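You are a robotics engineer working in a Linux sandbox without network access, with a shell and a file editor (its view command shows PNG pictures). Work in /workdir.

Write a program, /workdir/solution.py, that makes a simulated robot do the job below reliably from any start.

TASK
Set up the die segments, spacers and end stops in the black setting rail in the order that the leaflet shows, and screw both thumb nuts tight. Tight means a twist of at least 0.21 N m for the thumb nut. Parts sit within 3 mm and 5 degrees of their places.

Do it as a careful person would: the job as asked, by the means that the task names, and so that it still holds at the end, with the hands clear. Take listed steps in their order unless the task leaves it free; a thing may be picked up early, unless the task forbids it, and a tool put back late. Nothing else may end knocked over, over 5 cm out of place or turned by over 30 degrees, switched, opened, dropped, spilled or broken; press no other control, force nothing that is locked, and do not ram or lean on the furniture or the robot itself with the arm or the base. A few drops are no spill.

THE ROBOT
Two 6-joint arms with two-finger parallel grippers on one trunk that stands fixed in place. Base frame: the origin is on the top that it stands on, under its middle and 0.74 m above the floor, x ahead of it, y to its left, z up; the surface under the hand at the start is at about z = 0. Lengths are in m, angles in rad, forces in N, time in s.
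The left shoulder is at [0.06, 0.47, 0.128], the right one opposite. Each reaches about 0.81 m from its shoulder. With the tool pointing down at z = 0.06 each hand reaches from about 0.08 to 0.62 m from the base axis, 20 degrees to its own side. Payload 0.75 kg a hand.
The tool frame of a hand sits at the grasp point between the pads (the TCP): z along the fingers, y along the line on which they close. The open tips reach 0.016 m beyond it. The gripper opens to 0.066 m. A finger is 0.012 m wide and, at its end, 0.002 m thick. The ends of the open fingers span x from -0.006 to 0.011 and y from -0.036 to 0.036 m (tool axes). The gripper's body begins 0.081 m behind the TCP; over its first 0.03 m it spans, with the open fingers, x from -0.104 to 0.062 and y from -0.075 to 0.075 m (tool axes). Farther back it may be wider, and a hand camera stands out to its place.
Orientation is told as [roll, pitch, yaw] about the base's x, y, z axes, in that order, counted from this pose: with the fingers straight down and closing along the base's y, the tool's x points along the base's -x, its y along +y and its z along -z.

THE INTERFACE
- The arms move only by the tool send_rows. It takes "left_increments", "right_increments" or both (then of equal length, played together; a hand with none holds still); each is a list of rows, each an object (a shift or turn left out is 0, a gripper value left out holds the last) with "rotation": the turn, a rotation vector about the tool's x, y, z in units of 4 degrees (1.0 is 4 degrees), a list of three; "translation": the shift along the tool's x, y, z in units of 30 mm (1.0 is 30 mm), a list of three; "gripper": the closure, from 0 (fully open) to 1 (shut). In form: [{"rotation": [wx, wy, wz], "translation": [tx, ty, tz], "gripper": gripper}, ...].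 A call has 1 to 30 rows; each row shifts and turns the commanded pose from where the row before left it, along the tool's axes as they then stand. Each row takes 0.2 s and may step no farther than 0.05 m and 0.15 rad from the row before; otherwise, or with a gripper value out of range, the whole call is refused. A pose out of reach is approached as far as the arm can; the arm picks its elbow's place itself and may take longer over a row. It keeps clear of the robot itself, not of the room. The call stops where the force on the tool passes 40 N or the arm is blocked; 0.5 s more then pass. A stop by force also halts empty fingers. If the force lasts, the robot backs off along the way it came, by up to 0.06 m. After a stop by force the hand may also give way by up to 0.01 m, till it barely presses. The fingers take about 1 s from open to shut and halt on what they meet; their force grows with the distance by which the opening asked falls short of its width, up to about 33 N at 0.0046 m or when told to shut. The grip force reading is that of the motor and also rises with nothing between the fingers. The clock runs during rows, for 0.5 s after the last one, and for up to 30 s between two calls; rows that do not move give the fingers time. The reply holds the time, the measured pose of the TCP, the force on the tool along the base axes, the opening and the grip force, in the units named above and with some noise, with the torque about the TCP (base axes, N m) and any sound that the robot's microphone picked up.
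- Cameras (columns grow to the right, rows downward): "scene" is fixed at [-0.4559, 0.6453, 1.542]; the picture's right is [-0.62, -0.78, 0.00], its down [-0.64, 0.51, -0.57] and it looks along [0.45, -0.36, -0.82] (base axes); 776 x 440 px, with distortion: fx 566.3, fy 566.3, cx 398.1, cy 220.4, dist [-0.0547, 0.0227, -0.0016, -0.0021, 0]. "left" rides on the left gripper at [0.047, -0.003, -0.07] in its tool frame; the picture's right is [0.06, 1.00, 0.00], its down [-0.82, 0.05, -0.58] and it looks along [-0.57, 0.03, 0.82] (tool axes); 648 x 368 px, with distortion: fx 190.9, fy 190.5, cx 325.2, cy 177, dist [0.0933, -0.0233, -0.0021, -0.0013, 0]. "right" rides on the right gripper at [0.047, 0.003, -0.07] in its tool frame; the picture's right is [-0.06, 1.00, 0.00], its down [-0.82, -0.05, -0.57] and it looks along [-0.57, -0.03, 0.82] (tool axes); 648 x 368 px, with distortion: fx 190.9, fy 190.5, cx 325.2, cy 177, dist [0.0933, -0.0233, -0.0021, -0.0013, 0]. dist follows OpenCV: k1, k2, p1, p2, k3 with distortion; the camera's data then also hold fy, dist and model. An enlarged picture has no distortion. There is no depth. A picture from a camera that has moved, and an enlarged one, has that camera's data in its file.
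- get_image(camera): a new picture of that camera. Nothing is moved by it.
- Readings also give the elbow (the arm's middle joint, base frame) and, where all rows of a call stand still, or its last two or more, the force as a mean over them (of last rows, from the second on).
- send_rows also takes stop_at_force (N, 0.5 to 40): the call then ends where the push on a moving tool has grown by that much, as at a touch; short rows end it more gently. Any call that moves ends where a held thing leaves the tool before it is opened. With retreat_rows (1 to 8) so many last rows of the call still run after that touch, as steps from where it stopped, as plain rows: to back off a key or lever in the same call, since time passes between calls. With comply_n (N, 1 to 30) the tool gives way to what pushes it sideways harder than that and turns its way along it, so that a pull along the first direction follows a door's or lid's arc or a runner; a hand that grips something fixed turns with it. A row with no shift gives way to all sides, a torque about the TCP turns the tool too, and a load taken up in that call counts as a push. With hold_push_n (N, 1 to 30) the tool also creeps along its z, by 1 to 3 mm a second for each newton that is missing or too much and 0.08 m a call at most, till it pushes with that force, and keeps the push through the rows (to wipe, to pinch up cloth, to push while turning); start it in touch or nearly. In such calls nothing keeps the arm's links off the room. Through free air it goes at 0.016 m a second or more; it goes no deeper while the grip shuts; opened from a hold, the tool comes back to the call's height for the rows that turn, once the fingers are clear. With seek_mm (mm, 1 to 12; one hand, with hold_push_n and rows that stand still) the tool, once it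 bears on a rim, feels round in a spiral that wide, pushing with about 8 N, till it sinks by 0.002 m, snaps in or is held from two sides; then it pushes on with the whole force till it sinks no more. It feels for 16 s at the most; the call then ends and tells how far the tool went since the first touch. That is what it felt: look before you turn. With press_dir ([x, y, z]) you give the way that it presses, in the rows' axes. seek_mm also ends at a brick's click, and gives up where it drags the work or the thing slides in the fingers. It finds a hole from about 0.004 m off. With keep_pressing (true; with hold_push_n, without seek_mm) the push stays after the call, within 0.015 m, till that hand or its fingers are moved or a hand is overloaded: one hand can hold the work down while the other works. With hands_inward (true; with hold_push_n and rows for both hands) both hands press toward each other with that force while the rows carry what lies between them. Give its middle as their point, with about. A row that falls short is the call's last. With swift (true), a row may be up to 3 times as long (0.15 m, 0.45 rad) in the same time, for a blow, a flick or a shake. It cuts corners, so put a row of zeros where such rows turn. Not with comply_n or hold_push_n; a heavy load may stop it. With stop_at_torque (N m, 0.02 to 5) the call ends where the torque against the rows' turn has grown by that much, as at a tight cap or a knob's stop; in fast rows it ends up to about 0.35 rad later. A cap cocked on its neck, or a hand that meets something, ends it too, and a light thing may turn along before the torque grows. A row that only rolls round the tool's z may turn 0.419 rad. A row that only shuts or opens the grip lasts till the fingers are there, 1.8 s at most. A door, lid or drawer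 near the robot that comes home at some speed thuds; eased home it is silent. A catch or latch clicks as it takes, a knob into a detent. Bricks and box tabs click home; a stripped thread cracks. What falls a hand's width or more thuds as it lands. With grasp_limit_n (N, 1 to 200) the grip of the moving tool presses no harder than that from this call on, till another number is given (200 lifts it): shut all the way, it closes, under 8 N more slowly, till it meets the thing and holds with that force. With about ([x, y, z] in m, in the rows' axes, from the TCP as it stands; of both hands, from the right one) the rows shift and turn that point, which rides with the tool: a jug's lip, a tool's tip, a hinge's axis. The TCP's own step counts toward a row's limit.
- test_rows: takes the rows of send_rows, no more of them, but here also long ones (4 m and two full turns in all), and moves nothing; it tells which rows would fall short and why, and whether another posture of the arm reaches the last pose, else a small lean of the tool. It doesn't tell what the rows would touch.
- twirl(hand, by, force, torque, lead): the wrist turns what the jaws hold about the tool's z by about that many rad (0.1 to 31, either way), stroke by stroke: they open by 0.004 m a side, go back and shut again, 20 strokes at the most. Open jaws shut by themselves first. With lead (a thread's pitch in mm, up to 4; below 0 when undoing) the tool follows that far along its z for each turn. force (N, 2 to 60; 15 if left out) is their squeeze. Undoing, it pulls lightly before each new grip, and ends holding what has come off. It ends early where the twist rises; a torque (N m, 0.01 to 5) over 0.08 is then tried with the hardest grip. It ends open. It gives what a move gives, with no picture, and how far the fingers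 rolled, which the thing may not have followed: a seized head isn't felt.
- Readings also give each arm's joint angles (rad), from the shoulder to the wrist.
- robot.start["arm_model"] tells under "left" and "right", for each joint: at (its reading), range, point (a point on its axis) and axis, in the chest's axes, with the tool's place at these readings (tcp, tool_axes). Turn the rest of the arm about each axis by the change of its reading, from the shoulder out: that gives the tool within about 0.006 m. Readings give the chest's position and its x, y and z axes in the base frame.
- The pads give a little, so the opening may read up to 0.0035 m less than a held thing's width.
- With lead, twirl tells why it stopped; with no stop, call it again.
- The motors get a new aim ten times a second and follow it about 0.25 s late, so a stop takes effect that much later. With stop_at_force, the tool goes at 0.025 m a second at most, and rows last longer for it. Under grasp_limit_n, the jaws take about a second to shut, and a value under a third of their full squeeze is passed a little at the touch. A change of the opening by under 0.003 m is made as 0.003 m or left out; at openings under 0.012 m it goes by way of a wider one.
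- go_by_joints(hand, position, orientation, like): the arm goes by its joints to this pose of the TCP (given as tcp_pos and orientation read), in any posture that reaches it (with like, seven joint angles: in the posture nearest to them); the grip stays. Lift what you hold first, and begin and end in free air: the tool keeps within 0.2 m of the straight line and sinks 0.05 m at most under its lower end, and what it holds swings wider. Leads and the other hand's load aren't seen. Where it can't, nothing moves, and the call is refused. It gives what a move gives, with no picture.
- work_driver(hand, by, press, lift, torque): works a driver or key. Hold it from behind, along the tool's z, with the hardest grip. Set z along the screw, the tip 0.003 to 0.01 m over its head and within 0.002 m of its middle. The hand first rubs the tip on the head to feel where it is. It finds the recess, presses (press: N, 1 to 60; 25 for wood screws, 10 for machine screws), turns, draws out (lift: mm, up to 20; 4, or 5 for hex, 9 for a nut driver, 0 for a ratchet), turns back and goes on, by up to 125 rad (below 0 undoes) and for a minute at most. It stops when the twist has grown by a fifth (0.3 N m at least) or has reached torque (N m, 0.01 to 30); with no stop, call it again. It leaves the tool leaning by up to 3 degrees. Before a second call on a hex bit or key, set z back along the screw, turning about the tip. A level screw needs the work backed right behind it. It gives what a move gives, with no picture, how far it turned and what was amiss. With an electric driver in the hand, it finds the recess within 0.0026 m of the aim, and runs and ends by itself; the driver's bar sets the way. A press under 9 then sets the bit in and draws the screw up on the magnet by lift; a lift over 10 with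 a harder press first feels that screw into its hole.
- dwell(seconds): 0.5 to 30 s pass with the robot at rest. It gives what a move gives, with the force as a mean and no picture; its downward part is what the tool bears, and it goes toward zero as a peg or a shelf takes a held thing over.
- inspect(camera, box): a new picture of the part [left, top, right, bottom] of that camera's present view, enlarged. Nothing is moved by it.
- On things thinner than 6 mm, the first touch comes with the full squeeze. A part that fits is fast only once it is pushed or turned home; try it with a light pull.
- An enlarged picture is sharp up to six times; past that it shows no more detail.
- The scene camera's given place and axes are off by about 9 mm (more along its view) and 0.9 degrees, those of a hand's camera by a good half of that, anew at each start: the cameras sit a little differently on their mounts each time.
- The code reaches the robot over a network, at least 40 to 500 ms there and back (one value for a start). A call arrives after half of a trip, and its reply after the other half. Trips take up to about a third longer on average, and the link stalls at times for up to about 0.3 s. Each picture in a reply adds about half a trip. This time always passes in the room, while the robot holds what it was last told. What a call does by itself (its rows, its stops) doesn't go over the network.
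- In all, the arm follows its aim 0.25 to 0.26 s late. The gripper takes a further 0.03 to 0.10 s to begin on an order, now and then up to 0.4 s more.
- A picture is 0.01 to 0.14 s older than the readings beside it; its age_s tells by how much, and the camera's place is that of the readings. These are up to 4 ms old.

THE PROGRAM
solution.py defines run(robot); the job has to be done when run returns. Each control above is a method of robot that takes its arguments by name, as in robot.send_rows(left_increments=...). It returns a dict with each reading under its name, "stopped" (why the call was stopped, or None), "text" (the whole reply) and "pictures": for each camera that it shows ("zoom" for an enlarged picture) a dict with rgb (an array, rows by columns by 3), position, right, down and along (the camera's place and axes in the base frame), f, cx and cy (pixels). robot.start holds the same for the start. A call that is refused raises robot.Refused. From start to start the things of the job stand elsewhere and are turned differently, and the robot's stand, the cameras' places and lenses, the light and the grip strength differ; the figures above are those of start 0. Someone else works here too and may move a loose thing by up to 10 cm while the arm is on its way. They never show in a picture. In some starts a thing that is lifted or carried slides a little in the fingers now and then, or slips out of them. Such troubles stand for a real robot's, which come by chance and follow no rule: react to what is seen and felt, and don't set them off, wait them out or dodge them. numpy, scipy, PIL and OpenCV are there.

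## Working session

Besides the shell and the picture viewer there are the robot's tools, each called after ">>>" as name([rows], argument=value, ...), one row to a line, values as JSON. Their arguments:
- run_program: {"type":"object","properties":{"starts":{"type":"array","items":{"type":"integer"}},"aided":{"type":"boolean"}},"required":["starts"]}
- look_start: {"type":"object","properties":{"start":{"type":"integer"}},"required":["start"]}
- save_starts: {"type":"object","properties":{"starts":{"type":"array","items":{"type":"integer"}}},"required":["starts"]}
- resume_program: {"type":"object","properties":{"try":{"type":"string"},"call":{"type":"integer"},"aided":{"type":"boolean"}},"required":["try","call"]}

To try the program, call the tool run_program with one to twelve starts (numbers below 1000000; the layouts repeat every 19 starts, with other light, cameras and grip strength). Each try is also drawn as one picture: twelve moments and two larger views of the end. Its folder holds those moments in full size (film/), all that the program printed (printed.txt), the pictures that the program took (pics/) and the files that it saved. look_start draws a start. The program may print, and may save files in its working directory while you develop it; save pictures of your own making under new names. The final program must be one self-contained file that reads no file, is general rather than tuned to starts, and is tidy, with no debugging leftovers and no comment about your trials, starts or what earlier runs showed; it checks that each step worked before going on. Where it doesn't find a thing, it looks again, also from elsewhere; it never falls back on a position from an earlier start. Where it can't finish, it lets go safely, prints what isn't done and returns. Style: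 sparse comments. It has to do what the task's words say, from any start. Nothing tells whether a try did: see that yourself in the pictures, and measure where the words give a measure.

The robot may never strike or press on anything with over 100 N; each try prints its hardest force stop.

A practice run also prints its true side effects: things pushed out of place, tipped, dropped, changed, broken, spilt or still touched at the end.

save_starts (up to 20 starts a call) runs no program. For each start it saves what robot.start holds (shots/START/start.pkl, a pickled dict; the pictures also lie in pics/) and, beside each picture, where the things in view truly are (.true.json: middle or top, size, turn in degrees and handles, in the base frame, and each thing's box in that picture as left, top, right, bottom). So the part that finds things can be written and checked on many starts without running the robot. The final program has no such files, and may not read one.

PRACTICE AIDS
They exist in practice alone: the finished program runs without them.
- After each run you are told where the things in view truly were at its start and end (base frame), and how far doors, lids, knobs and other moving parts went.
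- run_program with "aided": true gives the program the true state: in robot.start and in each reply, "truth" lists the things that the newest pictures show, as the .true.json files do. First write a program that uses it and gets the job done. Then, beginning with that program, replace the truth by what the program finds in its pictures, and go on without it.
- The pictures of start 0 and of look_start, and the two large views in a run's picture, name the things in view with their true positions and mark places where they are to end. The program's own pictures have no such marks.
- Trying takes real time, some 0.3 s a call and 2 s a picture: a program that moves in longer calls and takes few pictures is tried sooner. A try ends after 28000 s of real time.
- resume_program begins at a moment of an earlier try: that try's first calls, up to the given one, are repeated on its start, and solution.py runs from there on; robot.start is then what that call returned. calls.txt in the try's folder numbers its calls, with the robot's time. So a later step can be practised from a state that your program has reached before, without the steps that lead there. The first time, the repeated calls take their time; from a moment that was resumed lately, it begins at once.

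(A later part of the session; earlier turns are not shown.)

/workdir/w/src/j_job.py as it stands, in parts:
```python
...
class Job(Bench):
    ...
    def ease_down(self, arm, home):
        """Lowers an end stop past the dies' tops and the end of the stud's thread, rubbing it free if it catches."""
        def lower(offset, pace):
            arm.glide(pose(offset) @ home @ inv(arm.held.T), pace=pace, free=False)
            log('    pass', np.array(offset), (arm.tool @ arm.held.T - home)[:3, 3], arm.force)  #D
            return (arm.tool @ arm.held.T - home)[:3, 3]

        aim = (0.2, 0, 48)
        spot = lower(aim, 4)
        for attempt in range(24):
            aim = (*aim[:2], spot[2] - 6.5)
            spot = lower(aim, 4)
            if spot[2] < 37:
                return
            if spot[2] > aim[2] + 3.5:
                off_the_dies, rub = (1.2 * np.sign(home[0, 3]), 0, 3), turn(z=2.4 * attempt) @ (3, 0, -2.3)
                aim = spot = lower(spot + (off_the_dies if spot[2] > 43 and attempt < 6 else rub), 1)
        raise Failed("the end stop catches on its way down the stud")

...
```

```bash
cd /workdir; cp w/final_070.py solution.py; grep -E "TRY|PLACED|pass|Error|Failed" runs/078*/log.txt | head -120
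```

```text
 651   926     pass [0.2 0. 48.] [-1.1 0.7 49.5] [0.7 1.1 2.2]
 652   927     pass [0.2 0. 43.] [-0.7 0.5 43.3] [-0.6 0. 1.]
 653   928     pass [0.2 0. 36.8] [-1.1 0.9 40.] [2.1 1.5 14.4]
 654   929     pass [0.2 0. 33.5] [-1.8 1. 39.8] [0.3 0.8 15.9]
 655   931     pass [-1.5 -2. 37.5] [-2.3 -0.5 39.3] [1.1 -0.4 1.6]
 656   932     pass [-2.3 -0.5 32.8] [-2.4 0.6 33.1] [-0.6 1.2 1.9]
 656   932 TRY [1.5 0.6 0.] calls 6
 659   936     pass [0.2 0. 48.] [-1.1 0. 50.] [0.7 1.7 1.9]
 660   937     pass [0.2 0. 43.5] [0.5 -0.1 44.9] [-0.8 1.1 3.]
 661   938     pass [0.2 0. 38.4] [-0.5 -0.2 39.2] [-0.5 -0.4 2.8]
 662   939     pass [0.2 0. 32.7] [-0.4 -0.4 33.5] [-1. 1.2 2.3]
 662   939 TRY [0.6 1.5 0.] calls 4
 665   943     pass [0.2 0. 48.] [-0. -0.2 48.6] [-2.8 -0.8 3.6]
 666   944     pass [0.2 0. 42.1] [0.1 0.4 45.8] [-1.1 -0.3 15.5]
 667   946     pass [1.3 0.4 48.8] [0.3 -0.2 49.] [-4.2 -3.1 -5.1]
 668   947     pass [0.3 -0.2 42.5] [0.2 -0. 45.8] [-2.7 -2.6 11.4]
 669   948     pass [0.3 -0.2 39.3] [0.2 -0.1 45.7] [-2.9 -1.8 17.7]
 670   950     pass [1.4 -0.1 48.7] [0.3 0.1 47.9] [-2.1 -1.9 -5.1]
 671   951     pass [0.3 0.1 41.4] [-0.1 -0.1 45.8] [-0.3 -0.8 14.3]
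 672   952     pass [1.1 -0.1 48.8] [0.1 0.1 47.7] [-5.5 -3.5 -5.1]
 673   954     pass [0.1 0.1 41.2] [0.2 -0.1 45.8] [-5. -5.4 14.1]
 674   955     pass [1.4 -0.1 48.8] [1.6 -0.4 46.6] [-0.9 -0.3 -5.4]
 675   956     pass [1.6 -0.4 40.1] [1.2 -0. 40.1] [0.7 1.8 6.2]
 676   958     pass [1.6 -0.4 33.6] [-0.5 0.2 39.3] [-3.2 0.1 17.2]
 677   959     pass [-1.3 3.1 37.] [-0.5 -0.2 37.7] [-15.4 -11.1 1.9]
 678   960     pass [-0.5 -0.2 31.2] [-0.1 -0.3 30.4] [-0.6 0.3 3.5]
 678   960 TRY [-0.6 1.5 0.] calls 14
 681   964     pass [0.2 0. 48.] [0.8 0.6 47.2] [5.4 5.8 0.6]
 682   965     pass [0.2 0. 40.7] [0.8 0.8 45.6] [0.5 -1.7 16.1]
 683   967     pass [2. 0.8 48.6] [2.5 0.8 47.1] [-3. -2. -4.2]
 684   968     pass [2.5 0.8 40.6] [2.5 0.2 39.] [0. 1.7 1.7]
 685   969     pass [2.5 0.8 32.5] [2.1 0.6 31.4] [0.1 1.2 2.8]
 685   969 TRY [-1.5 0.6 0.] calls 5
 688   973     pass [0.2 0. 48.] [0.9 1.1 48.6] [1.6 -1.3 1.4]
 689   974     pass [0.2 0. 42.1] [1.1 1.2 45.7] [0.7 -1.6 15.9]
 690   976     pass [2.3 1.2 48.7] [2.3 1.8 46.4] [-1.1 -0.7 -6.1]
 691   977     pass [2.3 1.8 39.9] [2.1 2.1 40.] [1.8 0.5 8.]
 692   978     pass [2.3 1.8 33.5] [0.5 2.2 39.3] [-1.4 -0.3 16.8]
 693   980     pass [0.7 -0.8 37.] [0.7 0.4 37.9] [4.6 3. 0.5]
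 694   981     pass [0.7 0.4 31.4] [0.8 0.7 30.5] [2. 0.6 2.8]
 694   981 TRY [-1.5 -0.6 0.] calls 7
 697   985     pass [0.2 0. 48.] [1.6 1.1 47.4] [7.2 7.4 -0.3]
 698   986     pass [0.2 0. 40.9] [1.2 1.2 41.5] [3.2 0.2 2.8]
 699   987     pass [0.2 0. 35.] [0.2 1.4 35.6] [2.4 -0.1 3.6]
 699   987 TRY [-0.6 -1.5 0.] calls 3
 702   991     pass [0.2 0. 48.] [-1.2 1.2 48.4] [2. 0.3 1.6]
 703   992     pass [0.2 0. 41.9] [-0.6 1.1 40.1] [-0.2 -0.8 1.3]
 704   993     pass [0.2 0. 33.6] [-0.8 1.7 33.1] [1.9 0.7 2.7]
 704   993 TRY [0.6 -1.5 0.] calls 3
 707   997     pass [0.2 0. 48.] [-0.2 1. 47.1] [6.8 6.3 -0.4]
 708   998     pass [0.2 0. 40.6] [-0.6 1.7 40.9] [0.2 0.8 2.2]
 709   999     pass [0.2 0. 34.4] [-0.5 1.6 34.1] [1.2 0.5 2.6]
 709   999 TRY [1.5 -0.6 0.] calls 3
 712  1003     pass [0.2 0. 48.] [0.1 0.7 48.2] [0.2 1.4 1.6]
 713  1004     pass [0.2 0. 41.7] [0.3 1. 41.2] [0.2 2. 2.1]
 714  1005     pass [0.2 0. 34.7] [-1.5 1.2 39.6] [-1.6 -1.2 14.6]
 715  1007     pass [-3.7 3.2 37.3] [-1.7 0.7 38.9] [-13.7 -11. 1.5]
 716  1008     pass [-1.7 0.7 32.4] [-1.3 1. 32.1] [0.8 1.2 2.1]
 716  1008 TRY [0.6 0.5 0.] calls 5
 719  1012     pass [0.2 0. 48.] [0.9 0.5 46.] [5.6 6.7 0.3]
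 720  1013     pass [0.2 0. 39.5] [0.4 0.1 39.1] [1.6 0.3 2.7]
 721  1014     pass [0.2 0. 32.6] [-0.2 0.4 31.6] [-0.3 0.5 3.2]
 721  1014 TRY [-0.2 0.8 0.] calls 3
 724  1018     pass [0.2 0. 48.] [0.5 1.1 49.] [1.9 -0.4 2.7]
 725  1019     pass [0.2 0. 42.5] [0.2 1. 43.8] [-0.2 -0.6 2.5]
 726  1020     pass [0.2 0. 37.3] [-0. 1.3 39.8] [0.7 -0.4 9.9]
 727  1021     pass [0.2 0. 33.3] [-0.3 1.3 39.6] [-0.1 -2.8 16.2]
 728  1023     pass [-0.1 -1.7 37.3] [0. -0.3 34.4] [5.8 3.4 0.1]
 729  1024     pass [0. -0.3 27.9] [-0.1 0.4 28.3] [0.9 1. 2.9]
 729  1024 TRY [-0.8 0. 0.] calls 6
 732  1028     pass [0.2 0. 48.] [-0.1 1.2 47.2] [6.2 5.9 -0.3]
 733  1029     pass [0.2 0. 40.7] [-0.3 1.5 41.1] [1.2 0.8 2.5]
 734  1030     pass [0.2 0. 34.6] [-0.6 1. 36.8] [2.5 -1. 1.3]
 734  1030 TRY [-0.2 -0.8 0.] calls 3
 737  1034     pass [0.2 0. 48.] [0.4 1.1 46.] [5.5 6. -0.7]
 738  1035     pass [0.2 0. 39.5] [-0.9 0.4 39.1] [2.9 0.7 2.2]
 739  1036     pass [0.2 0. 32.6] [-0.1 1.8 33.3] [0.8 0.6 2.2]
 739  1036 TRY [0.6 -0.5 0.] calls 3
 742  1039     pass [0.2 0. 48.] [-0.6 1.1 49.2] [2.8 1.9 2.]
 743  1041     pass [0.2 0. 42.7] [-0.7 0.7 43.7] [1.7 -0.9 2.]
 744  1042     pass [0.2 0. 37.2] [-0.1 1.1 38.2] [1.6 0.1 2.3]
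 745  1043     pass [0.2 0. 31.7] [-0.4 0.8 32.1] [2. 0.8 1.5]
 749  1048   PLACED end stop [-1.4 0.2 0.1]
```

```bash
cd /workdir; sed -i 's/(1.2 \* np.sign(home\[0, 3\]), 0, 3)/(1.6 * np.sign(home[0, 3]), 0, 3)/' w/src/j_job.py; python3 w/fin.py; cp solution.py w/final_079.py; rm -rf w/src_079; cp -r w/src w/src_079; diff w/final_070.py solution.py; awk '{ if (length>m) m=length } END {print m}' solution.py; python3 -m pyflakes solution.py 2>&1 | head; grep -nE "log\(|DEV|truth|open\(.*['\"]|pickle" solution.py | head
```

```text
2083 lines, longest 120
1844,1853c1844,1854
<         """Lowers an end stop past the dies' tops and the end of the stud's thread, lifting it where it catches."""
<         lead, sides = np.zeros(2), np.array([(-1, 0), (0, 1), (0, -1), (1.3, 0)])
<         for aim in [(0.2, 0), (0.2, 0), *(0.7 * sides), *(1.2 * sides), (0, 0)]:
<             for height in (52, 42, 33.5):
<                 arm.glide(pose((*(aim + lead), height)) @ home @ inv(arm.held.T), pace=4, free=False)
<                 offset = (arm.tool @ arm.held.T - home)[:3, 3] - (*aim, height)
<                 if offset[2] > 3.5:
<                     break
<                 lead = np.clip(lead - 0.6 * offset[:2], -2.5, 2.5)
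<             else:
---
>         """Lowers an end stop past the dies' tops and the end of the stud's thread, rubbing it free if it catches."""
>         def lower(offset, pace):
>             arm.glide(pose(offset) @ home @ inv(arm.held.T), pace=pace, free=False)
>             return (arm.tool @ arm.held.T - home)[:3, 3]
> 
>         aim = (0.2, 0, 48)
>         spot = lower(aim, 4)
>         for attempt in range(24):
>             aim = (*aim[:2], spot[2] - 6.5)
>             spot = lower(aim, 4)
>             if spot[2] < 37:
1854a1856,1858
>             if spot[2] > aim[2] + 3.5:
>                 off_the_dies, rub = (1.6 * np.sign(home[0, 3]), 0, 3), turn(z=2.4 * attempt) @ (3, 0, -2.3)
>                 aim = spot = lower(spot + (off_the_dies if spot[2] > 43 and attempt < 6 else rub), 1)
120
python3.13: No module named pyflakes
```

>>> run_program(starts=[577,578,579,580,581,582,583])

```text
start 577: the program ran to its end; ended at 1004 s after 624 calls; force stops 0; side effects: none; picture: runs/079_start577/film.png
truly, at the start (base frame, m): end stop middle [0.317, 0.412, 0.047], turned -90.0 degrees; long yellow die segment middle [0.173, 0.169, 0.031], turned -94.0 degrees; short yellow die segment middle [0.317, 0.349, 0.044], turned -90.0 degrees; middle yellow die segment middle [0.28, 0.477, 0.031], turned -81.0 degrees; spacer block middle [0.476, 0.408, 0.022], turned 40.0 degrees; middle blue die segment middle [0.194, -0.108, 0.031], turned -177.0 degrees; long blue die segment middle [0.472, 0.028, 0.031], turned -179.0 degrees; short blue die segment middle [0.402, 0.371, 0.044], turned -90.0 degrees; spacer block middle [0.276, -0.232, 0.022], turned 97.0 degrees; short green die segment middle [0.318, -0.408, 0.044], turned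 -90.0 degrees; middle green die segment middle [0.195, -0.16, 0.031], turned 104.0 degrees; long green die segment middle [0.477, -0.107, 0.031], turned -51.0 degrees; end stop middle [0.318, -0.472, 0.047], turned -90.0 degrees; thumb nut middle [0.472, -0.041, 0.009], turned 33.0 degrees; thumb nut middle [0.285, 0.008, 0.009], turned -27.0 degrees; longest yellow die segment middle [0.402, 0.302, 0.044], turned -90.0 degrees
truly, at the end (base frame, m): end stop middle [0.36, 0.13, 0.047], turned -90.0 degrees; long yellow die segment middle [0.36, 0.092, 0.044], turned -90.0 degrees; short yellow die segment middle [0.36, 0.065, 0.044], turned -90.0 degrees; middle yellow die segment middle [0.36, 0.045, 0.044], turned -90.0 degrees; spacer block middle [0.36, 0.022, 0.035], turned -90.0 degrees; middle blue die segment middle [0.36, 0.0, 0.044], turned 90.0 degrees; long blue die segment middle [0.36, -0.033, 0.044], turned 90.0 degrees; short blue die segment middle [0.36, -0.061, 0.044], turned 90.0 degrees; spacer block middle [0.36, -0.08, 0.035], turned 91.0 degrees; short green die segment middle [0.36, -0.099, 0.044], turned -90.0 degrees; middle green die segment middle [0.36, -0.119, 0.044], turned 90.0 degrees; long green die segment middle [0.36, -0.151, 0.044], turned 90.0 degrees; end stop middle [0.36, -0.19, 0.047], turned -90.0 degrees; thumb nut middle [0.36, -0.19, 0.083], turned -106.0 degrees; thumb nut middle [0.36, 0.13, 0.083], turned -73.0 degrees; longest green die segment middle [0.403, -0.46, 0.044], turned -90.0 degrees
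The thumb nut holds a twist of 0.39 N m.
Looking again: the right arm: stopped in row 5 (right hand): the held thing left the tool; the commanded pose is now the measured one
The thumb nut holds a twist of 0.40 N m.
All parts are in their places and both thumb nuts are tight.

start 578: the program ran to its end; ended at 1083 s after 649 calls; force stops 0; side effects: none; picture: runs/079_start578/film.png
truly, at the start (base frame, m): end stop middle [0.318, 0.412, 0.047], turned -90.0 degrees; long yellow die segment middle [0.26, -0.085, 0.031], turned -109.0 degrees; short yellow die segment middle [0.317, 0.349, 0.044], turned -90.0 degrees; middle yellow die segment middle [0.314, 0.495, 0.031], turned 139.0 degrees; spacer block middle [0.356, 0.295, 0.028], turned 3.0 degrees; middle blue die segment middle [0.241, -0.284, 0.031], turned -6.0 degrees; long blue die segment middle [0.252, 0.286, 0.031], turned 12.0 degrees; short blue die segment middle [0.402, 0.371, 0.044], turned -90.0 degrees; spacer block middle [0.235, -0.215, 0.022], turned 151.0 degrees; short green die segment middle [0.317, -0.408, 0.044], turned -90.0 degrees; middle green die segment middle [0.171, -0.158, 0.031], turned -122.0 degrees; long green die segment middle [0.471, -0.038, 0.031], turned -147.0 degrees; end stop middle [0.318, -0.472, 0.047], turned -90.0 degrees; thumb nut middle [0.119, 0.111, 0.009], turned -54.0 degrees; thumb nut middle [0.2, -0.359, 0.009], turned 28.0 degrees; longest yellow die segment middle [0.402, 0.302, 0.044], turned -90.0 degrees
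truly, at the end (base frame, m): end stop middle [0.36, 0.13, 0.047], turned -90.0 degrees; long yellow die segment middle [0.36, 0.092, 0.044], turned 90.0 degrees; short yellow die segment middle [0.36, 0.065, 0.044], turned 90.0 degrees; middle yellow die segment middle [0.36, 0.044, 0.044], turned 90.0 degrees; spacer block middle [0.36, 0.021, 0.035], turned 90.0 degrees; middle blue die segment middle [0.36, -0.001, 0.044], turned -90.0 degrees; long blue die segment middle [0.36, -0.034, 0.044], turned -90.0 degrees; short blue die segment middle [0.36, -0.061, 0.044], turned 90.0 degrees; spacer block middle [0.36, -0.08, 0.035], turned -90.0 degrees; short green die segment middle [0.36, -0.098, 0.044], turned -90.0 degrees; middle green die segment middle [0.36, -0.118, 0.044], turned 90.0 degrees; long green die segment middle [0.36, -0.151, 0.044], turned -90.0 degrees; end stop middle [0.36, -0.191, 0.047], turned 90.0 degrees; thumb nut middle [0.36, 0.13, 0.083], turned -102.0 degrees; thumb nut middle [0.36, -0.19, 0.083], turned -26.0 degrees; longest green die segment middle [0.403, -0.46, 0.044], turned -90.0 degrees
The thumb nut holds a twist of 0.39 N m.
The thumb nut holds a twist of 0.41 N m.
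All parts are in their places and both thumb nuts are tight.

start 579: the program ran to its end; ended at 989 s after 638 calls; force stops 0; side effects: none; picture: runs/079_start579/film.png
truly, at the start (base frame, m): end stop middle [0.317, 0.412, 0.047], turned -90.0 degrees; long yellow die segment middle [0.233, 0.391, 0.031], turned -91.0 degrees; short yellow die segment middle [0.317, 0.349, 0.044], turned -90.0 degrees; middle yellow die segment middle [0.489, 0.172, 0.031], turned -8.0 degrees; spacer block middle [0.4, 0.121, 0.022], turned -95.0 degrees; middle blue die segment middle [0.251, -0.317, 0.031], turned -147.0 degrees; long blue die segment middle [0.455, 0.502, 0.031], turned 80.0 degrees; short blue die segment middle [0.402, 0.371, 0.044], turned -90.0 degrees; spacer block middle [0.446, -0.365, 0.022], turned -155.0 degrees; short green die segment middle [0.318, -0.408, 0.044], turned -90.0 degrees; middle green die segment middle [0.446, -0.262, 0.031], turned -12.0 degrees; long green die segment middle [0.427, -0.185, 0.031], turned -162.0 degrees; end stop middle [0.318, -0.472, 0.047], turned -90.0 degrees; thumb nut middle [0.187, -0.061, 0.009], turned 177.0 degrees; thumb nut middle [0.119, -0.29, 0.009], turned 102.0 degrees; longest yellow die segment middle [0.402, 0.302, 0.044], turned -90.0 degrees
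truly, at the end (base frame, m): end stop middle [0.36, 0.129, 0.047], turned -90.0 degrees; long yellow die segment middle [0.36, 0.091, 0.044], turned -90.0 degrees; short yellow die segment middle [0.36, 0.064, 0.044], turned -90.0 degrees; middle yellow die segment middle [0.36, 0.044, 0.044], turned 90.0 degrees; spacer block middle [0.36, 0.021, 0.035], turned 90.0 degrees; middle blue die segment middle [0.36, -0.002, 0.044], turned 90.0 degrees; long blue die segment middle [0.36, -0.034, 0.044], turned 90.0 degrees; short blue die segment middle [0.36, -0.062, 0.044], turned -90.0 degrees; spacer block middle [0.36, -0.08, 0.035], turned -90.0 degrees; short green die segment middle [0.36, -0.097, 0.044], turned -90.0 degrees; middle green die segment middle [0.36, -0.117, 0.044], turned 90.0 degrees; long green die segment middle [0.36, -0.15, 0.044], turned 90.0 degrees; end stop middle [0.36, -0.19, 0.047], turned 90.0 degrees; thumb nut middle [0.36, 0.13, 0.083], turned 140.0 degrees; thumb nut middle [0.36, -0.19, 0.083], turned 84.0 degrees; longest green die segment middle [0.403, -0.46, 0.044], turned -90.0 degrees
The thumb nut holds a twist of 0.39 N m.
The thumb nut holds a twist of 0.41 N m.
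All parts are in their places and both thumb nuts are tight.

start 580: the program ran to its end; ended at 1212 s after 710 calls; force stops 0; side effects: none; picture: runs/079_start580/film.png
truly, at the start (base frame, m): end stop middle [0.267, 0.462, 0.047], turned -90.0 degrees; long yellow die segment middle [0.265, 0.168, 0.031], turned 180.0 degrees; short yellow die segment middle [0.267, 0.399, 0.044], turned -90.0 degrees; middle yellow die segment middle [0.156, 0.256, 0.031], turned -14.0 degrees; spacer block middle [0.302, 0.52, 0.022], turned 48.0 degrees; middle blue die segment middle [0.116, -0.139, 0.031], turned 31.0 degrees; long blue die segment middle [0.377, -0.015, 0.031], turned 10.0 degrees; short blue die segment middle [0.352, 0.421, 0.044], turned -90.0 degrees; spacer block middle [0.137, -0.214, 0.022], turned 49.0 degrees; short green die segment middle [0.268, -0.358, 0.044], turned -90.0 degrees; middle green die segment middle [0.168, -0.152, 0.031], turned 27.0 degrees; long green die segment middle [0.413, -0.077, 0.013], turned -95.0 degrees; end stop middle [0.268, -0.422, 0.047], turned -90.0 degrees; thumb nut middle [0.171, 0.098, 0.009], turned -22.0 degrees; thumb nut middle [0.377, 0.173, 0.009], turned 16.0 degrees; longest blue die segment middle [0.353, -0.287, 0.044], turned -90.0 degrees
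truly, at the end (base frame, m): end stop middle [0.31, 0.179, 0.047], turned 90.0 degrees; long yellow die segment middle [0.31, 0.141, 0.044], turned -90.0 degrees; short yellow die segment middle [0.31, 0.114, 0.044], turned -90.0 degrees; middle yellow die segment middle [0.31, 0.094, 0.044], turned -90.0 degrees; spacer block middle [0.31, 0.071, 0.035], turned 90.0 degrees; middle blue die segment middle [0.31, 0.049, 0.044], turned 90.0 degrees; long blue die segment middle [0.31, 0.016, 0.044], turned 90.0 degrees; short blue die segment middle [0.31, -0.011, 0.044], turned 90.0 degrees; spacer block middle [0.31, -0.029, 0.035], turned 90.0 degrees; short green die segment middle [0.31, -0.047, 0.044], turned -90.0 degrees; middle green die segment middle [0.31, -0.067, 0.044], turned 90.0 degrees; long green die segment middle [0.31, -0.101, 0.044], turned 90.0 degrees; end stop middle [0.31, -0.14, 0.047], turned 90.0 degrees; thumb nut middle [0.31, -0.14, 0.083], turned -93.0 degrees; thumb nut middle [0.31, 0.18, 0.083], turned -124.0 degrees; longest green die segment middle [0.353, -0.41, 0.044], turned -90.0 degrees
Looking again: the thumb nut is not where it was
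The thumb nut holds a twist of 0.42 N m.
The thumb nut holds a twist of 0.38 N m.
All parts are in their places and both thumb nuts are tight.

start 581: the program ran to its end; ended at 933 s after 637 calls; force stops 0; side effects: none; picture: runs/079_start581/film.png
truly, at the start (base frame, m): end stop middle [0.318, 0.412, 0.047], turned -90.0 degrees; long yellow die segment middle [0.419, 0.061, 0.031], turned 71.0 degrees; short yellow die segment middle [0.317, 0.349, 0.044], turned -90.0 degrees; middle yellow die segment middle [0.501, 0.43, 0.031], turned 150.0 degrees; spacer block middle [0.288, 0.173, 0.022], turned 101.0 degrees; middle blue die segment middle [0.476, -0.314, 0.031], turned -78.0 degrees; long blue die segment middle [0.452, -0.042, 0.031], turned 2.0 degrees; short blue die segment middle [0.402, 0.371, 0.044], turned -90.0 degrees; spacer block middle [0.454, -0.448, 0.022], turned 38.0 degrees; short green die segment middle [0.317, -0.408, 0.044], turned -90.0 degrees; middle green die segment middle [0.267, -0.507, 0.031], turned 1.0 degrees; long green die segment middle [0.241, -0.226, 0.031], turned 101.0 degrees; end stop middle [0.318, -0.472, 0.047], turned -90.0 degrees; thumb nut middle [0.215, -0.11, 0.009], turned 134.0 degrees; thumb nut middle [0.283, -0.06, 0.009], turned 118.0 degrees; longest blue die segment middle [0.403, -0.337, 0.044], turned -90.0 degrees
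truly, at the end (base frame, m): end stop middle [0.36, 0.129, 0.047], turned -90.0 degrees; long yellow die segment middle [0.36, 0.091, 0.044], turned 90.0 degrees; short yellow die segment middle [0.36, 0.064, 0.044], turned -90.0 degrees; middle yellow die segment middle [0.36, 0.044, 0.044], turned 90.0 degrees; spacer block middle [0.36, 0.021, 0.035], turned -90.0 degrees; middle blue die segment middle [0.36, -0.001, 0.044], turned 90.0 degrees; long blue die segment middle [0.36, -0.034, 0.044], turned 90.0 degrees; short blue die segment middle [0.36, -0.062, 0.044], turned -90.0 degrees; spacer block middle [0.36, -0.079, 0.035], turned 90.0 degrees; short green die segment middle [0.36, -0.097, 0.044], turned -90.0 degrees; middle green die segment middle [0.36, -0.117, 0.044], turned 90.0 degrees; long green die segment middle [0.36, -0.15, 0.044], turned 90.0 degrees; end stop middle [0.36, -0.191, 0.047], turned -90.0 degrees; thumb nut middle [0.36, -0.19, 0.083], turned 144.0 degrees; thumb nut middle [0.36, 0.13, 0.083], turned -174.0 degrees; longest green die segment middle [0.403, -0.46, 0.044], turned -90.0 degrees
The thumb nut holds a twist of 0.39 N m.
The thumb nut holds a twist of 0.43 N m.
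All parts are in their places and both thumb nuts are tight.

start 582: the program ran to its end; ended at 1305 s after 671 calls; force stops 0; side effects: none; picture: runs/079_start582/film.png
truly, at the start (base frame, m): end stop middle [0.318, 0.412, 0.047], turned -90.0 degrees; long yellow die segment middle [0.379, 0.508, 0.031], turned 148.0 degrees; short yellow die segment middle [0.317, 0.349, 0.044], turned -90.0 degrees; middle yellow die segment middle [0.272, -0.025, 0.031], turned -137.0 degrees; spacer block middle [0.237, 0.36, 0.022], turned -120.0 degrees; middle blue die segment middle [0.429, -0.063, 0.031], turned 93.0 degrees; long blue die segment middle [0.263, 0.089, 0.012], turned 90.0 degrees; short blue die segment middle [0.403, 0.371, 0.044], turned -90.0 degrees; spacer block middle [0.263, -0.172, 0.01], turned 73.0 degrees; short green die segment middle [0.317, -0.408, 0.044], turned -90.0 degrees; middle green die segment middle [0.267, -0.226, 0.031], turned 45.0 degrees; long green die segment middle [0.183, -0.014, 0.031], turned 127.0 degrees; end stop middle [0.318, -0.472, 0.047], turned -90.0 degrees; thumb nut middle [0.192, -0.139, 0.009], turned -111.0 degrees; thumb nut middle [0.261, -0.127, 0.009], turned -24.0 degrees; longest blue die segment middle [0.403, -0.337, 0.044], turned -90.0 degrees
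truly, at the end (base frame, m): end stop middle [0.36, 0.13, 0.047], turned -90.0 degrees; long yellow die segment middle [0.36, 0.09, 0.044], turned 90.0 degrees; short yellow die segment middle [0.36, 0.063, 0.044], turned -90.0 degrees; middle yellow die segment middle [0.36, 0.043, 0.044], turned -90.0 degrees; spacer block middle [0.36, 0.02, 0.035], turned 90.0 degrees; middle blue die segment middle [0.36, -0.002, 0.044], turned 90.0 degrees; long blue die segment middle [0.36, -0.035, 0.044], turned 90.0 degrees; short blue die segment middle [0.36, -0.062, 0.044], turned -90.0 degrees; spacer block middle [0.36, -0.08, 0.035], turned 90.0 degrees; short green die segment middle [0.36, -0.097, 0.044], turned 90.0 degrees; middle green die segment middle [0.36, -0.117, 0.044], turned 90.0 degrees; long green die segment middle [0.36, -0.151, 0.044], turned -90.0 degrees; end stop middle [0.36, -0.189, 0.047], turned 90.0 degrees; thumb nut middle [0.36, -0.19, 0.083], turned -84.0 degrees; thumb nut middle [0.36, 0.13, 0.083], turned -40.0 degrees; longest green die segment middle [0.403, -0.46, 0.044], turned -90.0 degrees
The thumb nut holds a twist of 0.39 N m.
The thumb nut holds a twist of 0.41 N m.
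All parts are in their places and both thumb nuts are tight.

start 583: the program ran to its end; ended at 1320 s after 771 calls; force stops 0; side effects: none; picture: runs/079_start583/film.png
truly, at the start (base frame, m): end stop middle [0.317, 0.512, 0.047], turned -90.0 degrees; long yellow die segment middle [0.224, 0.136, 0.031], turned 59.0 degrees; short yellow die segment middle [0.317, 0.449, 0.044], turned -90.0 degrees; middle yellow die segment middle [0.317, 0.153, 0.031], turned -3.0 degrees; spacer block middle [0.224, 0.337, 0.022], turned -91.0 degrees; middle blue die segment middle [0.496, -0.171, 0.031], turned -46.0 degrees; long blue die segment middle [0.263, 0.27, 0.031], turned 119.0 degrees; short blue die segment middle [0.402, 0.471, 0.044], turned -90.0 degrees; spacer block middle [0.278, -0.083, 0.022], turned 119.0 degrees; short green die segment middle [0.318, -0.308, 0.044], turned -90.0 degrees; middle green die segment middle [0.267, -0.264, 0.031], turned 28.0 degrees; long green die segment middle [0.21, -0.303, 0.031], turned 167.0 degrees; end stop middle [0.318, -0.372, 0.047], turned -90.0 degrees; thumb nut middle [0.461, 0.142, 0.009], turned -12.0 degrees; thumb nut middle [0.432, -0.046, 0.009], turned -63.0 degrees; longest blue die segment middle [0.403, -0.237, 0.044], turned -90.0 degrees
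truly, at the end (base frame, m): end stop middle [0.36, 0.229, 0.047], turned 90.0 degrees; long yellow die segment middle [0.36, 0.191, 0.044], turned 90.0 degrees; short yellow die segment middle [0.36, 0.163, 0.044], turned -90.0 degrees; middle yellow die segment middle [0.36, 0.143, 0.044], turned -90.0 degrees; spacer block middle [0.36, 0.12, 0.035], turned 90.0 degrees; middle blue die segment middle [0.36, 0.098, 0.044], turned -90.0 degrees; long blue die segment middle [0.36, 0.065, 0.044], turned 90.0 degrees; short blue die segment middle [0.36, 0.038, 0.044], turned -90.0 degrees; spacer block middle [0.36, 0.02, 0.035], turned 90.0 degrees; short green die segment middle [0.36, 0.003, 0.044], turned -90.0 degrees; middle green die segment middle [0.36, -0.017, 0.044], turned -90.0 degrees; long green die segment middle [0.36, -0.05, 0.044], turned 90.0 degrees; end stop middle [0.36, -0.09, 0.047], turned 90.0 degrees; thumb nut middle [0.36, 0.23, 0.083], turned -59.0 degrees; thumb nut middle [0.36, -0.09, 0.083], turned -177.0 degrees; longest yellow die segment middle [0.402, 0.402, 0.044], turned -90.0 degrees
The thumb nut holds a twist of 0.40 N m.
The thumb nut holds a twist of 0.39 N m.
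All parts are in their places and both thumb nuts are tight.
```

>>> run_program(starts=[584,585,586,587,588,589])

```text
start 584: the program ran to its end; ended at 1718 s after 1200 calls; force stops 0; side effects: none; picture: runs/080_start584/film.png
truly, at the start (base frame, m): end stop middle [0.267, 0.462, 0.047], turned -90.0 degrees; long yellow die segment middle [0.422, 0.04, 0.031], turned -178.0 degrees; short yellow die segment middle [0.267, 0.399, 0.044], turned -90.0 degrees; middle yellow die segment middle [0.423, 0.327, 0.031], turned -90.0 degrees; spacer block middle [0.165, 0.359, 0.022], turned -87.0 degrees; middle blue die segment middle [0.177, -0.123, 0.031], turned 159.0 degrees; long blue die segment middle [0.401, 0.163, 0.031], turned -16.0 degrees; short blue die segment middle [0.352, 0.421, 0.044], turned -90.0 degrees; spacer block middle [0.365, -0.174, 0.01], turned -123.0 degrees; short green die segment middle [0.268, -0.358, 0.044], turned -90.0 degrees; middle green die segment middle [0.163, -0.071, 0.031], turned -30.0 degrees; long green die segment middle [0.136, 0.06, 0.031], turned -15.0 degrees; end stop middle [0.268, -0.422, 0.047], turned -90.0 degrees; thumb nut middle [0.239, -0.039, 0.009], turned -58.0 degrees; longest blue die segment middle [0.353, -0.287, 0.044], turned -90.0 degrees; longest yellow die segment middle [0.352, 0.352, 0.044], turned -90.0 degrees
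truly, at the end (base frame, m): end stop middle [0.31, 0.181, 0.047], turned -90.0 degrees; long yellow die segment middle [0.31, 0.143, 0.044], turned -90.0 degrees; short yellow die segment middle [0.31, 0.113, 0.044], turned -90.0 degrees; middle yellow die segment middle [0.31, 0.093, 0.044], turned -90.0 degrees; spacer block middle [0.31, 0.071, 0.035], turned 90.0 degrees; middle blue die segment middle [0.31, 0.048, 0.044], turned 90.0 degrees; long blue die segment middle [0.31, 0.015, 0.044], turned -90.0 degrees; short blue die segment middle [0.31, -0.013, 0.044], turned -90.0 degrees; spacer block middle [0.31, -0.03, 0.035], turned 90.0 degrees; short green die segment middle [0.31, -0.048, 0.044], turned -90.0 degrees; middle green die segment middle [0.31, -0.069, 0.044], turned -90.0 degrees; long green die segment middle [0.31, -0.101, 0.044], turned -90.0 degrees; end stop middle [0.31, -0.14, 0.047], turned -90.0 degrees; thumb nut middle [0.31, 0.18, 0.083], turned 140.0 degrees; thumb nut middle [0.31, -0.14, 0.083], turned 5.0 degrees; longest green die segment middle [0.353, -0.41, 0.044], turned -90.0 degrees
Looking again: the left arm: stopped in row 5 (left hand): the held thing left the tool; the commanded pose is now the measured one
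The thumb nut holds a twist of 0.39 N m.
Looking again: the left arm: stopped in row 6 (left hand): the held thing left the tool; the commanded pose is now the measured one
The thumb nut holds a twist of 0.40 N m.
All parts are in their places and both thumb nuts are tight.

start 585: the program ran to its end; ended at 1136 s after 673 calls; force stops 1, the hardest at 43 N; side effects: none; picture: runs/080_start585/film.png
truly, at the start (base frame, m): end stop middle [0.318, 0.412, 0.047], turned -90.0 degrees; long yellow die segment middle [0.211, 0.332, 0.031], turned 144.0 degrees; short yellow die segment middle [0.317, 0.349, 0.044], turned -90.0 degrees; middle yellow die segment middle [0.261, 0.413, 0.031], turned 156.0 degrees; spacer block middle [0.359, 0.316, 0.028], turned -133.0 degrees; middle blue die segment middle [0.324, -0.559, 0.031], turned 82.0 degrees; long blue die segment middle [0.262, 0.09, 0.031], turned -78.0 degrees; short blue die segment middle [0.402, 0.371, 0.044], turned -90.0 degrees; spacer block middle [0.362, -0.412, 0.028], turned 150.0 degrees; short green die segment middle [0.317, -0.408, 0.044], turned -90.0 degrees; middle green die segment middle [0.455, -0.436, 0.031], turned 82.0 degrees; long green die segment middle [0.265, -0.147, 0.031], turned -154.0 degrees; end stop middle [0.318, -0.472, 0.047], turned -90.0 degrees; thumb nut middle [0.437, -0.039, 0.009], turned -151.0 degrees; thumb nut middle [0.099, -0.106, 0.009], turned 145.0 degrees; longest yellow die segment middle [0.402, 0.302, 0.044], turned -90.0 degrees
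truly, at the end (base frame, m): end stop middle [0.36, 0.129, 0.047], turned -90.0 degrees; long yellow die segment middle [0.36, 0.091, 0.044], turned 90.0 degrees; short yellow die segment middle [0.36, 0.063, 0.044], turned -90.0 degrees; middle yellow die segment middle [0.36, 0.043, 0.044], turned 90.0 degrees; spacer block middle [0.36, 0.02, 0.035], turned -90.0 degrees; middle blue die segment middle [0.36, -0.002, 0.044], turned 90.0 degrees; long blue die segment middle [0.36, -0.035, 0.044], turned -90.0 degrees; short blue die segment middle [0.36, -0.062, 0.044], turned -90.0 degrees; spacer block middle [0.36, -0.08, 0.035], turned 90.0 degrees; short green die segment middle [0.36, -0.097, 0.044], turned -90.0 degrees; middle green die segment middle [0.36, -0.117, 0.044], turned 90.0 degrees; long green die segment middle [0.36, -0.151, 0.044], turned 90.0 degrees; end stop middle [0.36, -0.191, 0.047], turned -90.0 degrees; thumb nut middle [0.36, 0.13, 0.083], turned 42.0 degrees; thumb nut middle [0.36, -0.19, 0.083], turned 156.0 degrees; longest green die segment middle [0.403, -0.46, 0.044], turned -90.0 degrees
The thumb nut holds a twist of 0.40 N m.
Looking again: the right arm: stopped in row 5 (right hand): the force on the tool passed its limit at 43 N (the readings are from after the stop); the commanded pose is now the measured one
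The thumb nut holds a twist of 0.40 N m.
All parts are in their places and both thumb nuts are tight.

start 586: the program ran to its end; ended at 1295 s after 972 calls; force stops 0; side effects: none; picture: runs/080_start586/film.png
truly, at the start (base frame, m): end stop middle [0.218, 0.412, 0.047], turned -90.0 degrees; long yellow die segment middle [0.381, 0.385, 0.031], turned 124.0 degrees; short yellow die segment middle [0.217, 0.349, 0.044], turned -90.0 degrees; middle yellow die segment middle [0.33, 0.151, 0.031], turned -87.0 degrees; spacer block middle [0.263, 0.488, 0.022], turned 12.0 degrees; middle blue die segment middle [0.372, -0.199, 0.031], turned 25.0 degrees; long blue die segment middle [0.368, 0.07, 0.031], turned -18.0 degrees; short blue die segment middle [0.302, 0.371, 0.044], turned -90.0 degrees; spacer block middle [0.096, -0.359, 0.022], turned -97.0 degrees; short green die segment middle [0.218, -0.408, 0.044], turned -90.0 degrees; middle green die segment middle [0.145, -0.468, 0.054], turned 100.0 degrees; long green die segment middle [0.384, -0.136, 0.031], turned 2.0 degrees; end stop middle [0.218, -0.472, 0.047], turned -90.0 degrees; thumb nut middle [0.142, 0.001, 0.009], turned -5.0 degrees; thumb nut middle [0.201, -0.563, 0.009], turned 150.0 degrees; longest green die segment middle [0.303, -0.46, 0.044], turned -90.0 degrees
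truly, at the end (base frame, m): end stop middle [0.26, 0.129, 0.047], turned -90.0 degrees; long yellow die segment middle [0.26, 0.091, 0.044], turned 90.0 degrees; short yellow die segment middle [0.26, 0.064, 0.044], turned -90.0 degrees; middle yellow die segment middle [0.26, 0.044, 0.044], turned -90.0 degrees; spacer block middle [0.26, 0.021, 0.035], turned -90.0 degrees; middle blue die segment middle [0.26, -0.001, 0.044], turned -90.0 degrees; long blue die segment middle [0.26, -0.034, 0.044], turned -90.0 degrees; short blue die segment middle [0.26, -0.062, 0.044], turned 90.0 degrees; spacer block middle [0.26, -0.08, 0.035], turned -90.0 degrees; short green die segment middle [0.26, -0.097, 0.044], turned -90.0 degrees; middle green die segment middle [0.26, -0.117, 0.044], turned 90.0 degrees; long green die segment middle [0.26, -0.151, 0.044], turned 90.0 degrees; end stop middle [0.26, -0.19, 0.047], turned 90.0 degrees; thumb nut middle [0.26, 0.13, 0.083], turned -26.0 degrees; thumb nut middle [0.26, -0.19, 0.083], turned 89.0 degrees; longest green die segment middle [0.303, -0.46, 0.044], turned -90.0 degrees
The thumb nut holds a twist of 0.38 N m.
Looking again: the green 25 mm die segment cannot be reached
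The thumb nut holds a twist of 0.41 N m.
All parts are in their places and both thumb nuts are tight.

start 587: the program ran to its end; ended at 1231 s after 922 calls; force stops 0; side effects: none; picture: runs/080_start587/film.png
truly, at the start (base frame, m): end stop middle [0.317, 0.412, 0.047], turned -90.0 degrees; long yellow die segment middle [0.469, 0.182, 0.031], turned 10.0 degrees; short yellow die segment middle [0.317, 0.349, 0.044], turned -90.0 degrees; middle yellow die segment middle [0.22, 0.075, 0.031], turned 55.0 degrees; spacer block middle [0.417, 0.517, 0.022], turned -93.0 degrees; middle blue die segment middle [0.29, -0.015, 0.031], turned 36.0 degrees; long blue die segment middle [0.256, 0.454, 0.031], turned -166.0 degrees; short blue die segment middle [0.402, 0.371, 0.044], turned -90.0 degrees; spacer block middle [0.26, -0.11, 0.01], turned 37.0 degrees; short green die segment middle [0.318, -0.408, 0.044], turned -90.0 degrees; middle green die segment middle [0.39, -0.541, 0.031], turned 72.0 degrees; long green die segment middle [0.267, -0.547, 0.031], turned -24.0 degrees; end stop middle [0.318, -0.472, 0.047], turned -90.0 degrees; thumb nut middle [0.436, 0.093, 0.009], turned -138.0 degrees; thumb nut middle [0.469, -0.22, 0.009], turned 84.0 degrees; longest yellow die segment middle [0.402, 0.302, 0.044], turned -90.0 degrees
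truly, at the end (base frame, m): end stop middle [0.36, 0.13, 0.047], turned -90.0 degrees; long yellow die segment middle [0.36, 0.091, 0.044], turned -90.0 degrees; short yellow die segment middle [0.36, 0.063, 0.044], turned -90.0 degrees; middle yellow die segment middle [0.36, 0.043, 0.044], turned 90.0 degrees; spacer block middle [0.36, 0.02, 0.035], turned -90.0 degrees; middle blue die segment middle [0.36, -0.002, 0.044], turned 90.0 degrees; long blue die segment middle [0.36, -0.035, 0.044], turned -90.0 degrees; short blue die segment middle [0.36, -0.062, 0.044], turned -91.0 degrees; spacer block middle [0.36, -0.08, 0.035], turned -90.0 degrees; short green die segment middle [0.36, -0.098, 0.044], turned -90.0 degrees; middle green die segment middle [0.36, -0.118, 0.044], turned -90.0 degrees; long green die segment middle [0.36, -0.15, 0.044], turned -91.0 degrees; end stop middle [0.36, -0.189, 0.047], turned 90.0 degrees; thumb nut middle [0.36, 0.13, 0.083], turned 94.0 degrees; thumb nut middle [0.36, -0.19, 0.083], turned 95.0 degrees; longest green die segment middle [0.403, -0.46, 0.044], turned -90.0 degrees
Looking again: the left arm: stopped in row 5 (left hand): the held thing left the tool; the commanded pose is now the measured one
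Looking again: the left arm: stopped in row 6 (left hand): the held thing left the tool; the commanded pose is now the measured one
The thumb nut holds a twist of 0.33 N m.
Looking again: the right arm: stopped in row 5 (right hand): the held thing left the tool; the commanded pose is now the measured one
The thumb nut holds a twist of 0.35 N m.
All parts are in their places and both thumb nuts are tight.

start 588: the program ran to its end; ended at 1292 s after 679 calls; force stops 0; side effects: none; picture: runs/080_start588/film.png
truly, at the start (base frame, m): end stop middle [0.317, 0.412, 0.047], turned -90.0 degrees; long yellow die segment middle [0.305, -0.048, 0.031], turned -138.0 degrees; short yellow die segment middle [0.317, 0.349, 0.044], turned -90.0 degrees; middle yellow die segment middle [0.268, 0.458, 0.031], turned -134.0 degrees; spacer block middle [0.451, 0.308, 0.022], turned -70.0 degrees; middle blue die segment middle [0.244, -0.079, 0.031], turned -178.0 degrees; long blue die segment middle [0.223, 0.271, 0.031], turned 104.0 degrees; short blue die segment middle [0.402, 0.371, 0.044], turned -90.0 degrees; short green die segment middle [0.318, -0.408, 0.044], turned -90.0 degrees; middle green die segment middle [0.43, -0.063, 0.031], turned -55.0 degrees; long green die segment middle [0.179, -0.037, 0.031], turned 80.0 degrees; end stop middle [0.318, -0.472, 0.047], turned -90.0 degrees; thumb nut middle [0.246, -0.021, 0.009], turned -77.0 degrees; thumb nut middle [0.083, -0.24, 0.009], turned 103.0 degrees; longest yellow die segment middle [0.402, 0.302, 0.044], turned -90.0 degrees; leaflet middle [0.6, -0.123, 0.133], turned -83.0 degrees
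truly, at the end (base frame, m): end stop middle [0.36, 0.129, 0.047], turned -90.0 degrees; long yellow die segment middle [0.36, 0.091, 0.044], turned 90.0 degrees; short yellow die segment middle [0.36, 0.064, 0.044], turned -90.0 degrees; middle yellow die segment middle [0.36, 0.044, 0.044], turned 90.0 degrees; spacer block middle [0.36, 0.021, 0.035], turned 90.0 degrees; middle blue die segment middle [0.36, -0.001, 0.044], turned 90.0 degrees; long blue die segment middle [0.36, -0.034, 0.044], turned -90.0 degrees; short blue die segment middle [0.36, -0.061, 0.044], turned 90.0 degrees; spacer block middle [0.36, -0.079, 0.035], turned 90.0 degrees; short green die segment middle [0.36, -0.099, 0.044], turned -90.0 degrees; middle green die segment middle [0.36, -0.119, 0.044], turned -90.0 degrees; long green die segment middle [0.36, -0.151, 0.044], turned -90.0 degrees; end stop middle [0.36, -0.19, 0.047], turned -90.0 degrees; thumb nut middle [0.36, 0.13, 0.083], turned -7.0 degrees; thumb nut middle [0.36, -0.19, 0.083], turned 66.0 degrees; longest green die segment middle [0.403, -0.46, 0.044], turned -90.0 degrees
The thumb nut holds a twist of 0.46 N m.
The thumb nut holds a twist of 0.38 N m.
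All parts are in their places and both thumb nuts are tight.

start 589: the program ran to its end; ended at 1048 s after 686 calls; force stops 0; side effects: none; picture: runs/080_start589/film.png
truly, at the start (base frame, m): end stop middle [0.318, 0.412, 0.047], turned -90.0 degrees; long yellow die segment middle [0.273, -0.101, 0.031], turned 38.0 degrees; short yellow die segment middle [0.317, 0.349, 0.044], turned -90.0 degrees; middle yellow die segment middle [0.265, 0.246, 0.031], turned 120.0 degrees; spacer block middle [0.264, 0.383, 0.022], turned -1.0 degrees; middle blue die segment middle [0.352, -0.242, 0.027], turned 26.0 degrees; long blue die segment middle [0.285, 0.074, 0.031], turned -58.0 degrees; short blue die segment middle [0.403, 0.371, 0.044], turned -90.0 degrees; spacer block middle [0.462, -0.305, 0.022], turned 9.0 degrees; short green die segment middle [0.317, -0.408, 0.044], turned -90.0 degrees; middle green die segment middle [0.205, -0.038, 0.031], turned 46.0 degrees; long green die segment middle [0.446, -0.114, 0.013], turned -112.0 degrees; end stop middle [0.318, -0.472, 0.047], turned -90.0 degrees; thumb nut middle [0.133, 0.124, 0.009], turned -127.0 degrees; thumb nut middle [0.514, -0.209, 0.009], turned -59.0 degrees; longest blue die segment middle [0.403, -0.337, 0.044], turned -90.0 degrees
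truly, at the end (base frame, m): end stop middle [0.36, 0.129, 0.047], turned -90.0 degrees; long yellow die segment middle [0.36, 0.091, 0.044], turned -90.0 degrees; short yellow die segment middle [0.36, 0.064, 0.044], turned -90.0 degrees; middle yellow die segment middle [0.36, 0.044, 0.044], turned 90.0 degrees; spacer block middle [0.36, 0.021, 0.035], turned -90.0 degrees; middle blue die segment middle [0.36, -0.002, 0.044], turned -90.0 degrees; long blue die segment middle [0.36, -0.034, 0.044], turned -90.0 degrees; short blue die segment middle [0.36, -0.062, 0.044], turned -90.0 degrees; spacer block middle [0.36, -0.08, 0.035], turned 90.0 degrees; short green die segment middle [0.36, -0.097, 0.044], turned -90.0 degrees; middle green die segment middle [0.36, -0.119, 0.044], turned 90.0 degrees; long green die segment middle [0.36, -0.152, 0.044], turned -90.0 degrees; end stop middle [0.36, -0.19, 0.047], turned -90.0 degrees; thumb nut middle [0.36, 0.13, 0.083], turned -116.0 degrees; thumb nut middle [0.36, -0.19, 0.083], turned -18.0 degrees; longest green die segment middle [0.403, -0.46, 0.044], turned -90.0 degrees
The thumb nut holds a twist of 0.43 N m.
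The thumb nut holds a twist of 0.44 N m.
All parts are in their places and both thumb nuts are tight.
```

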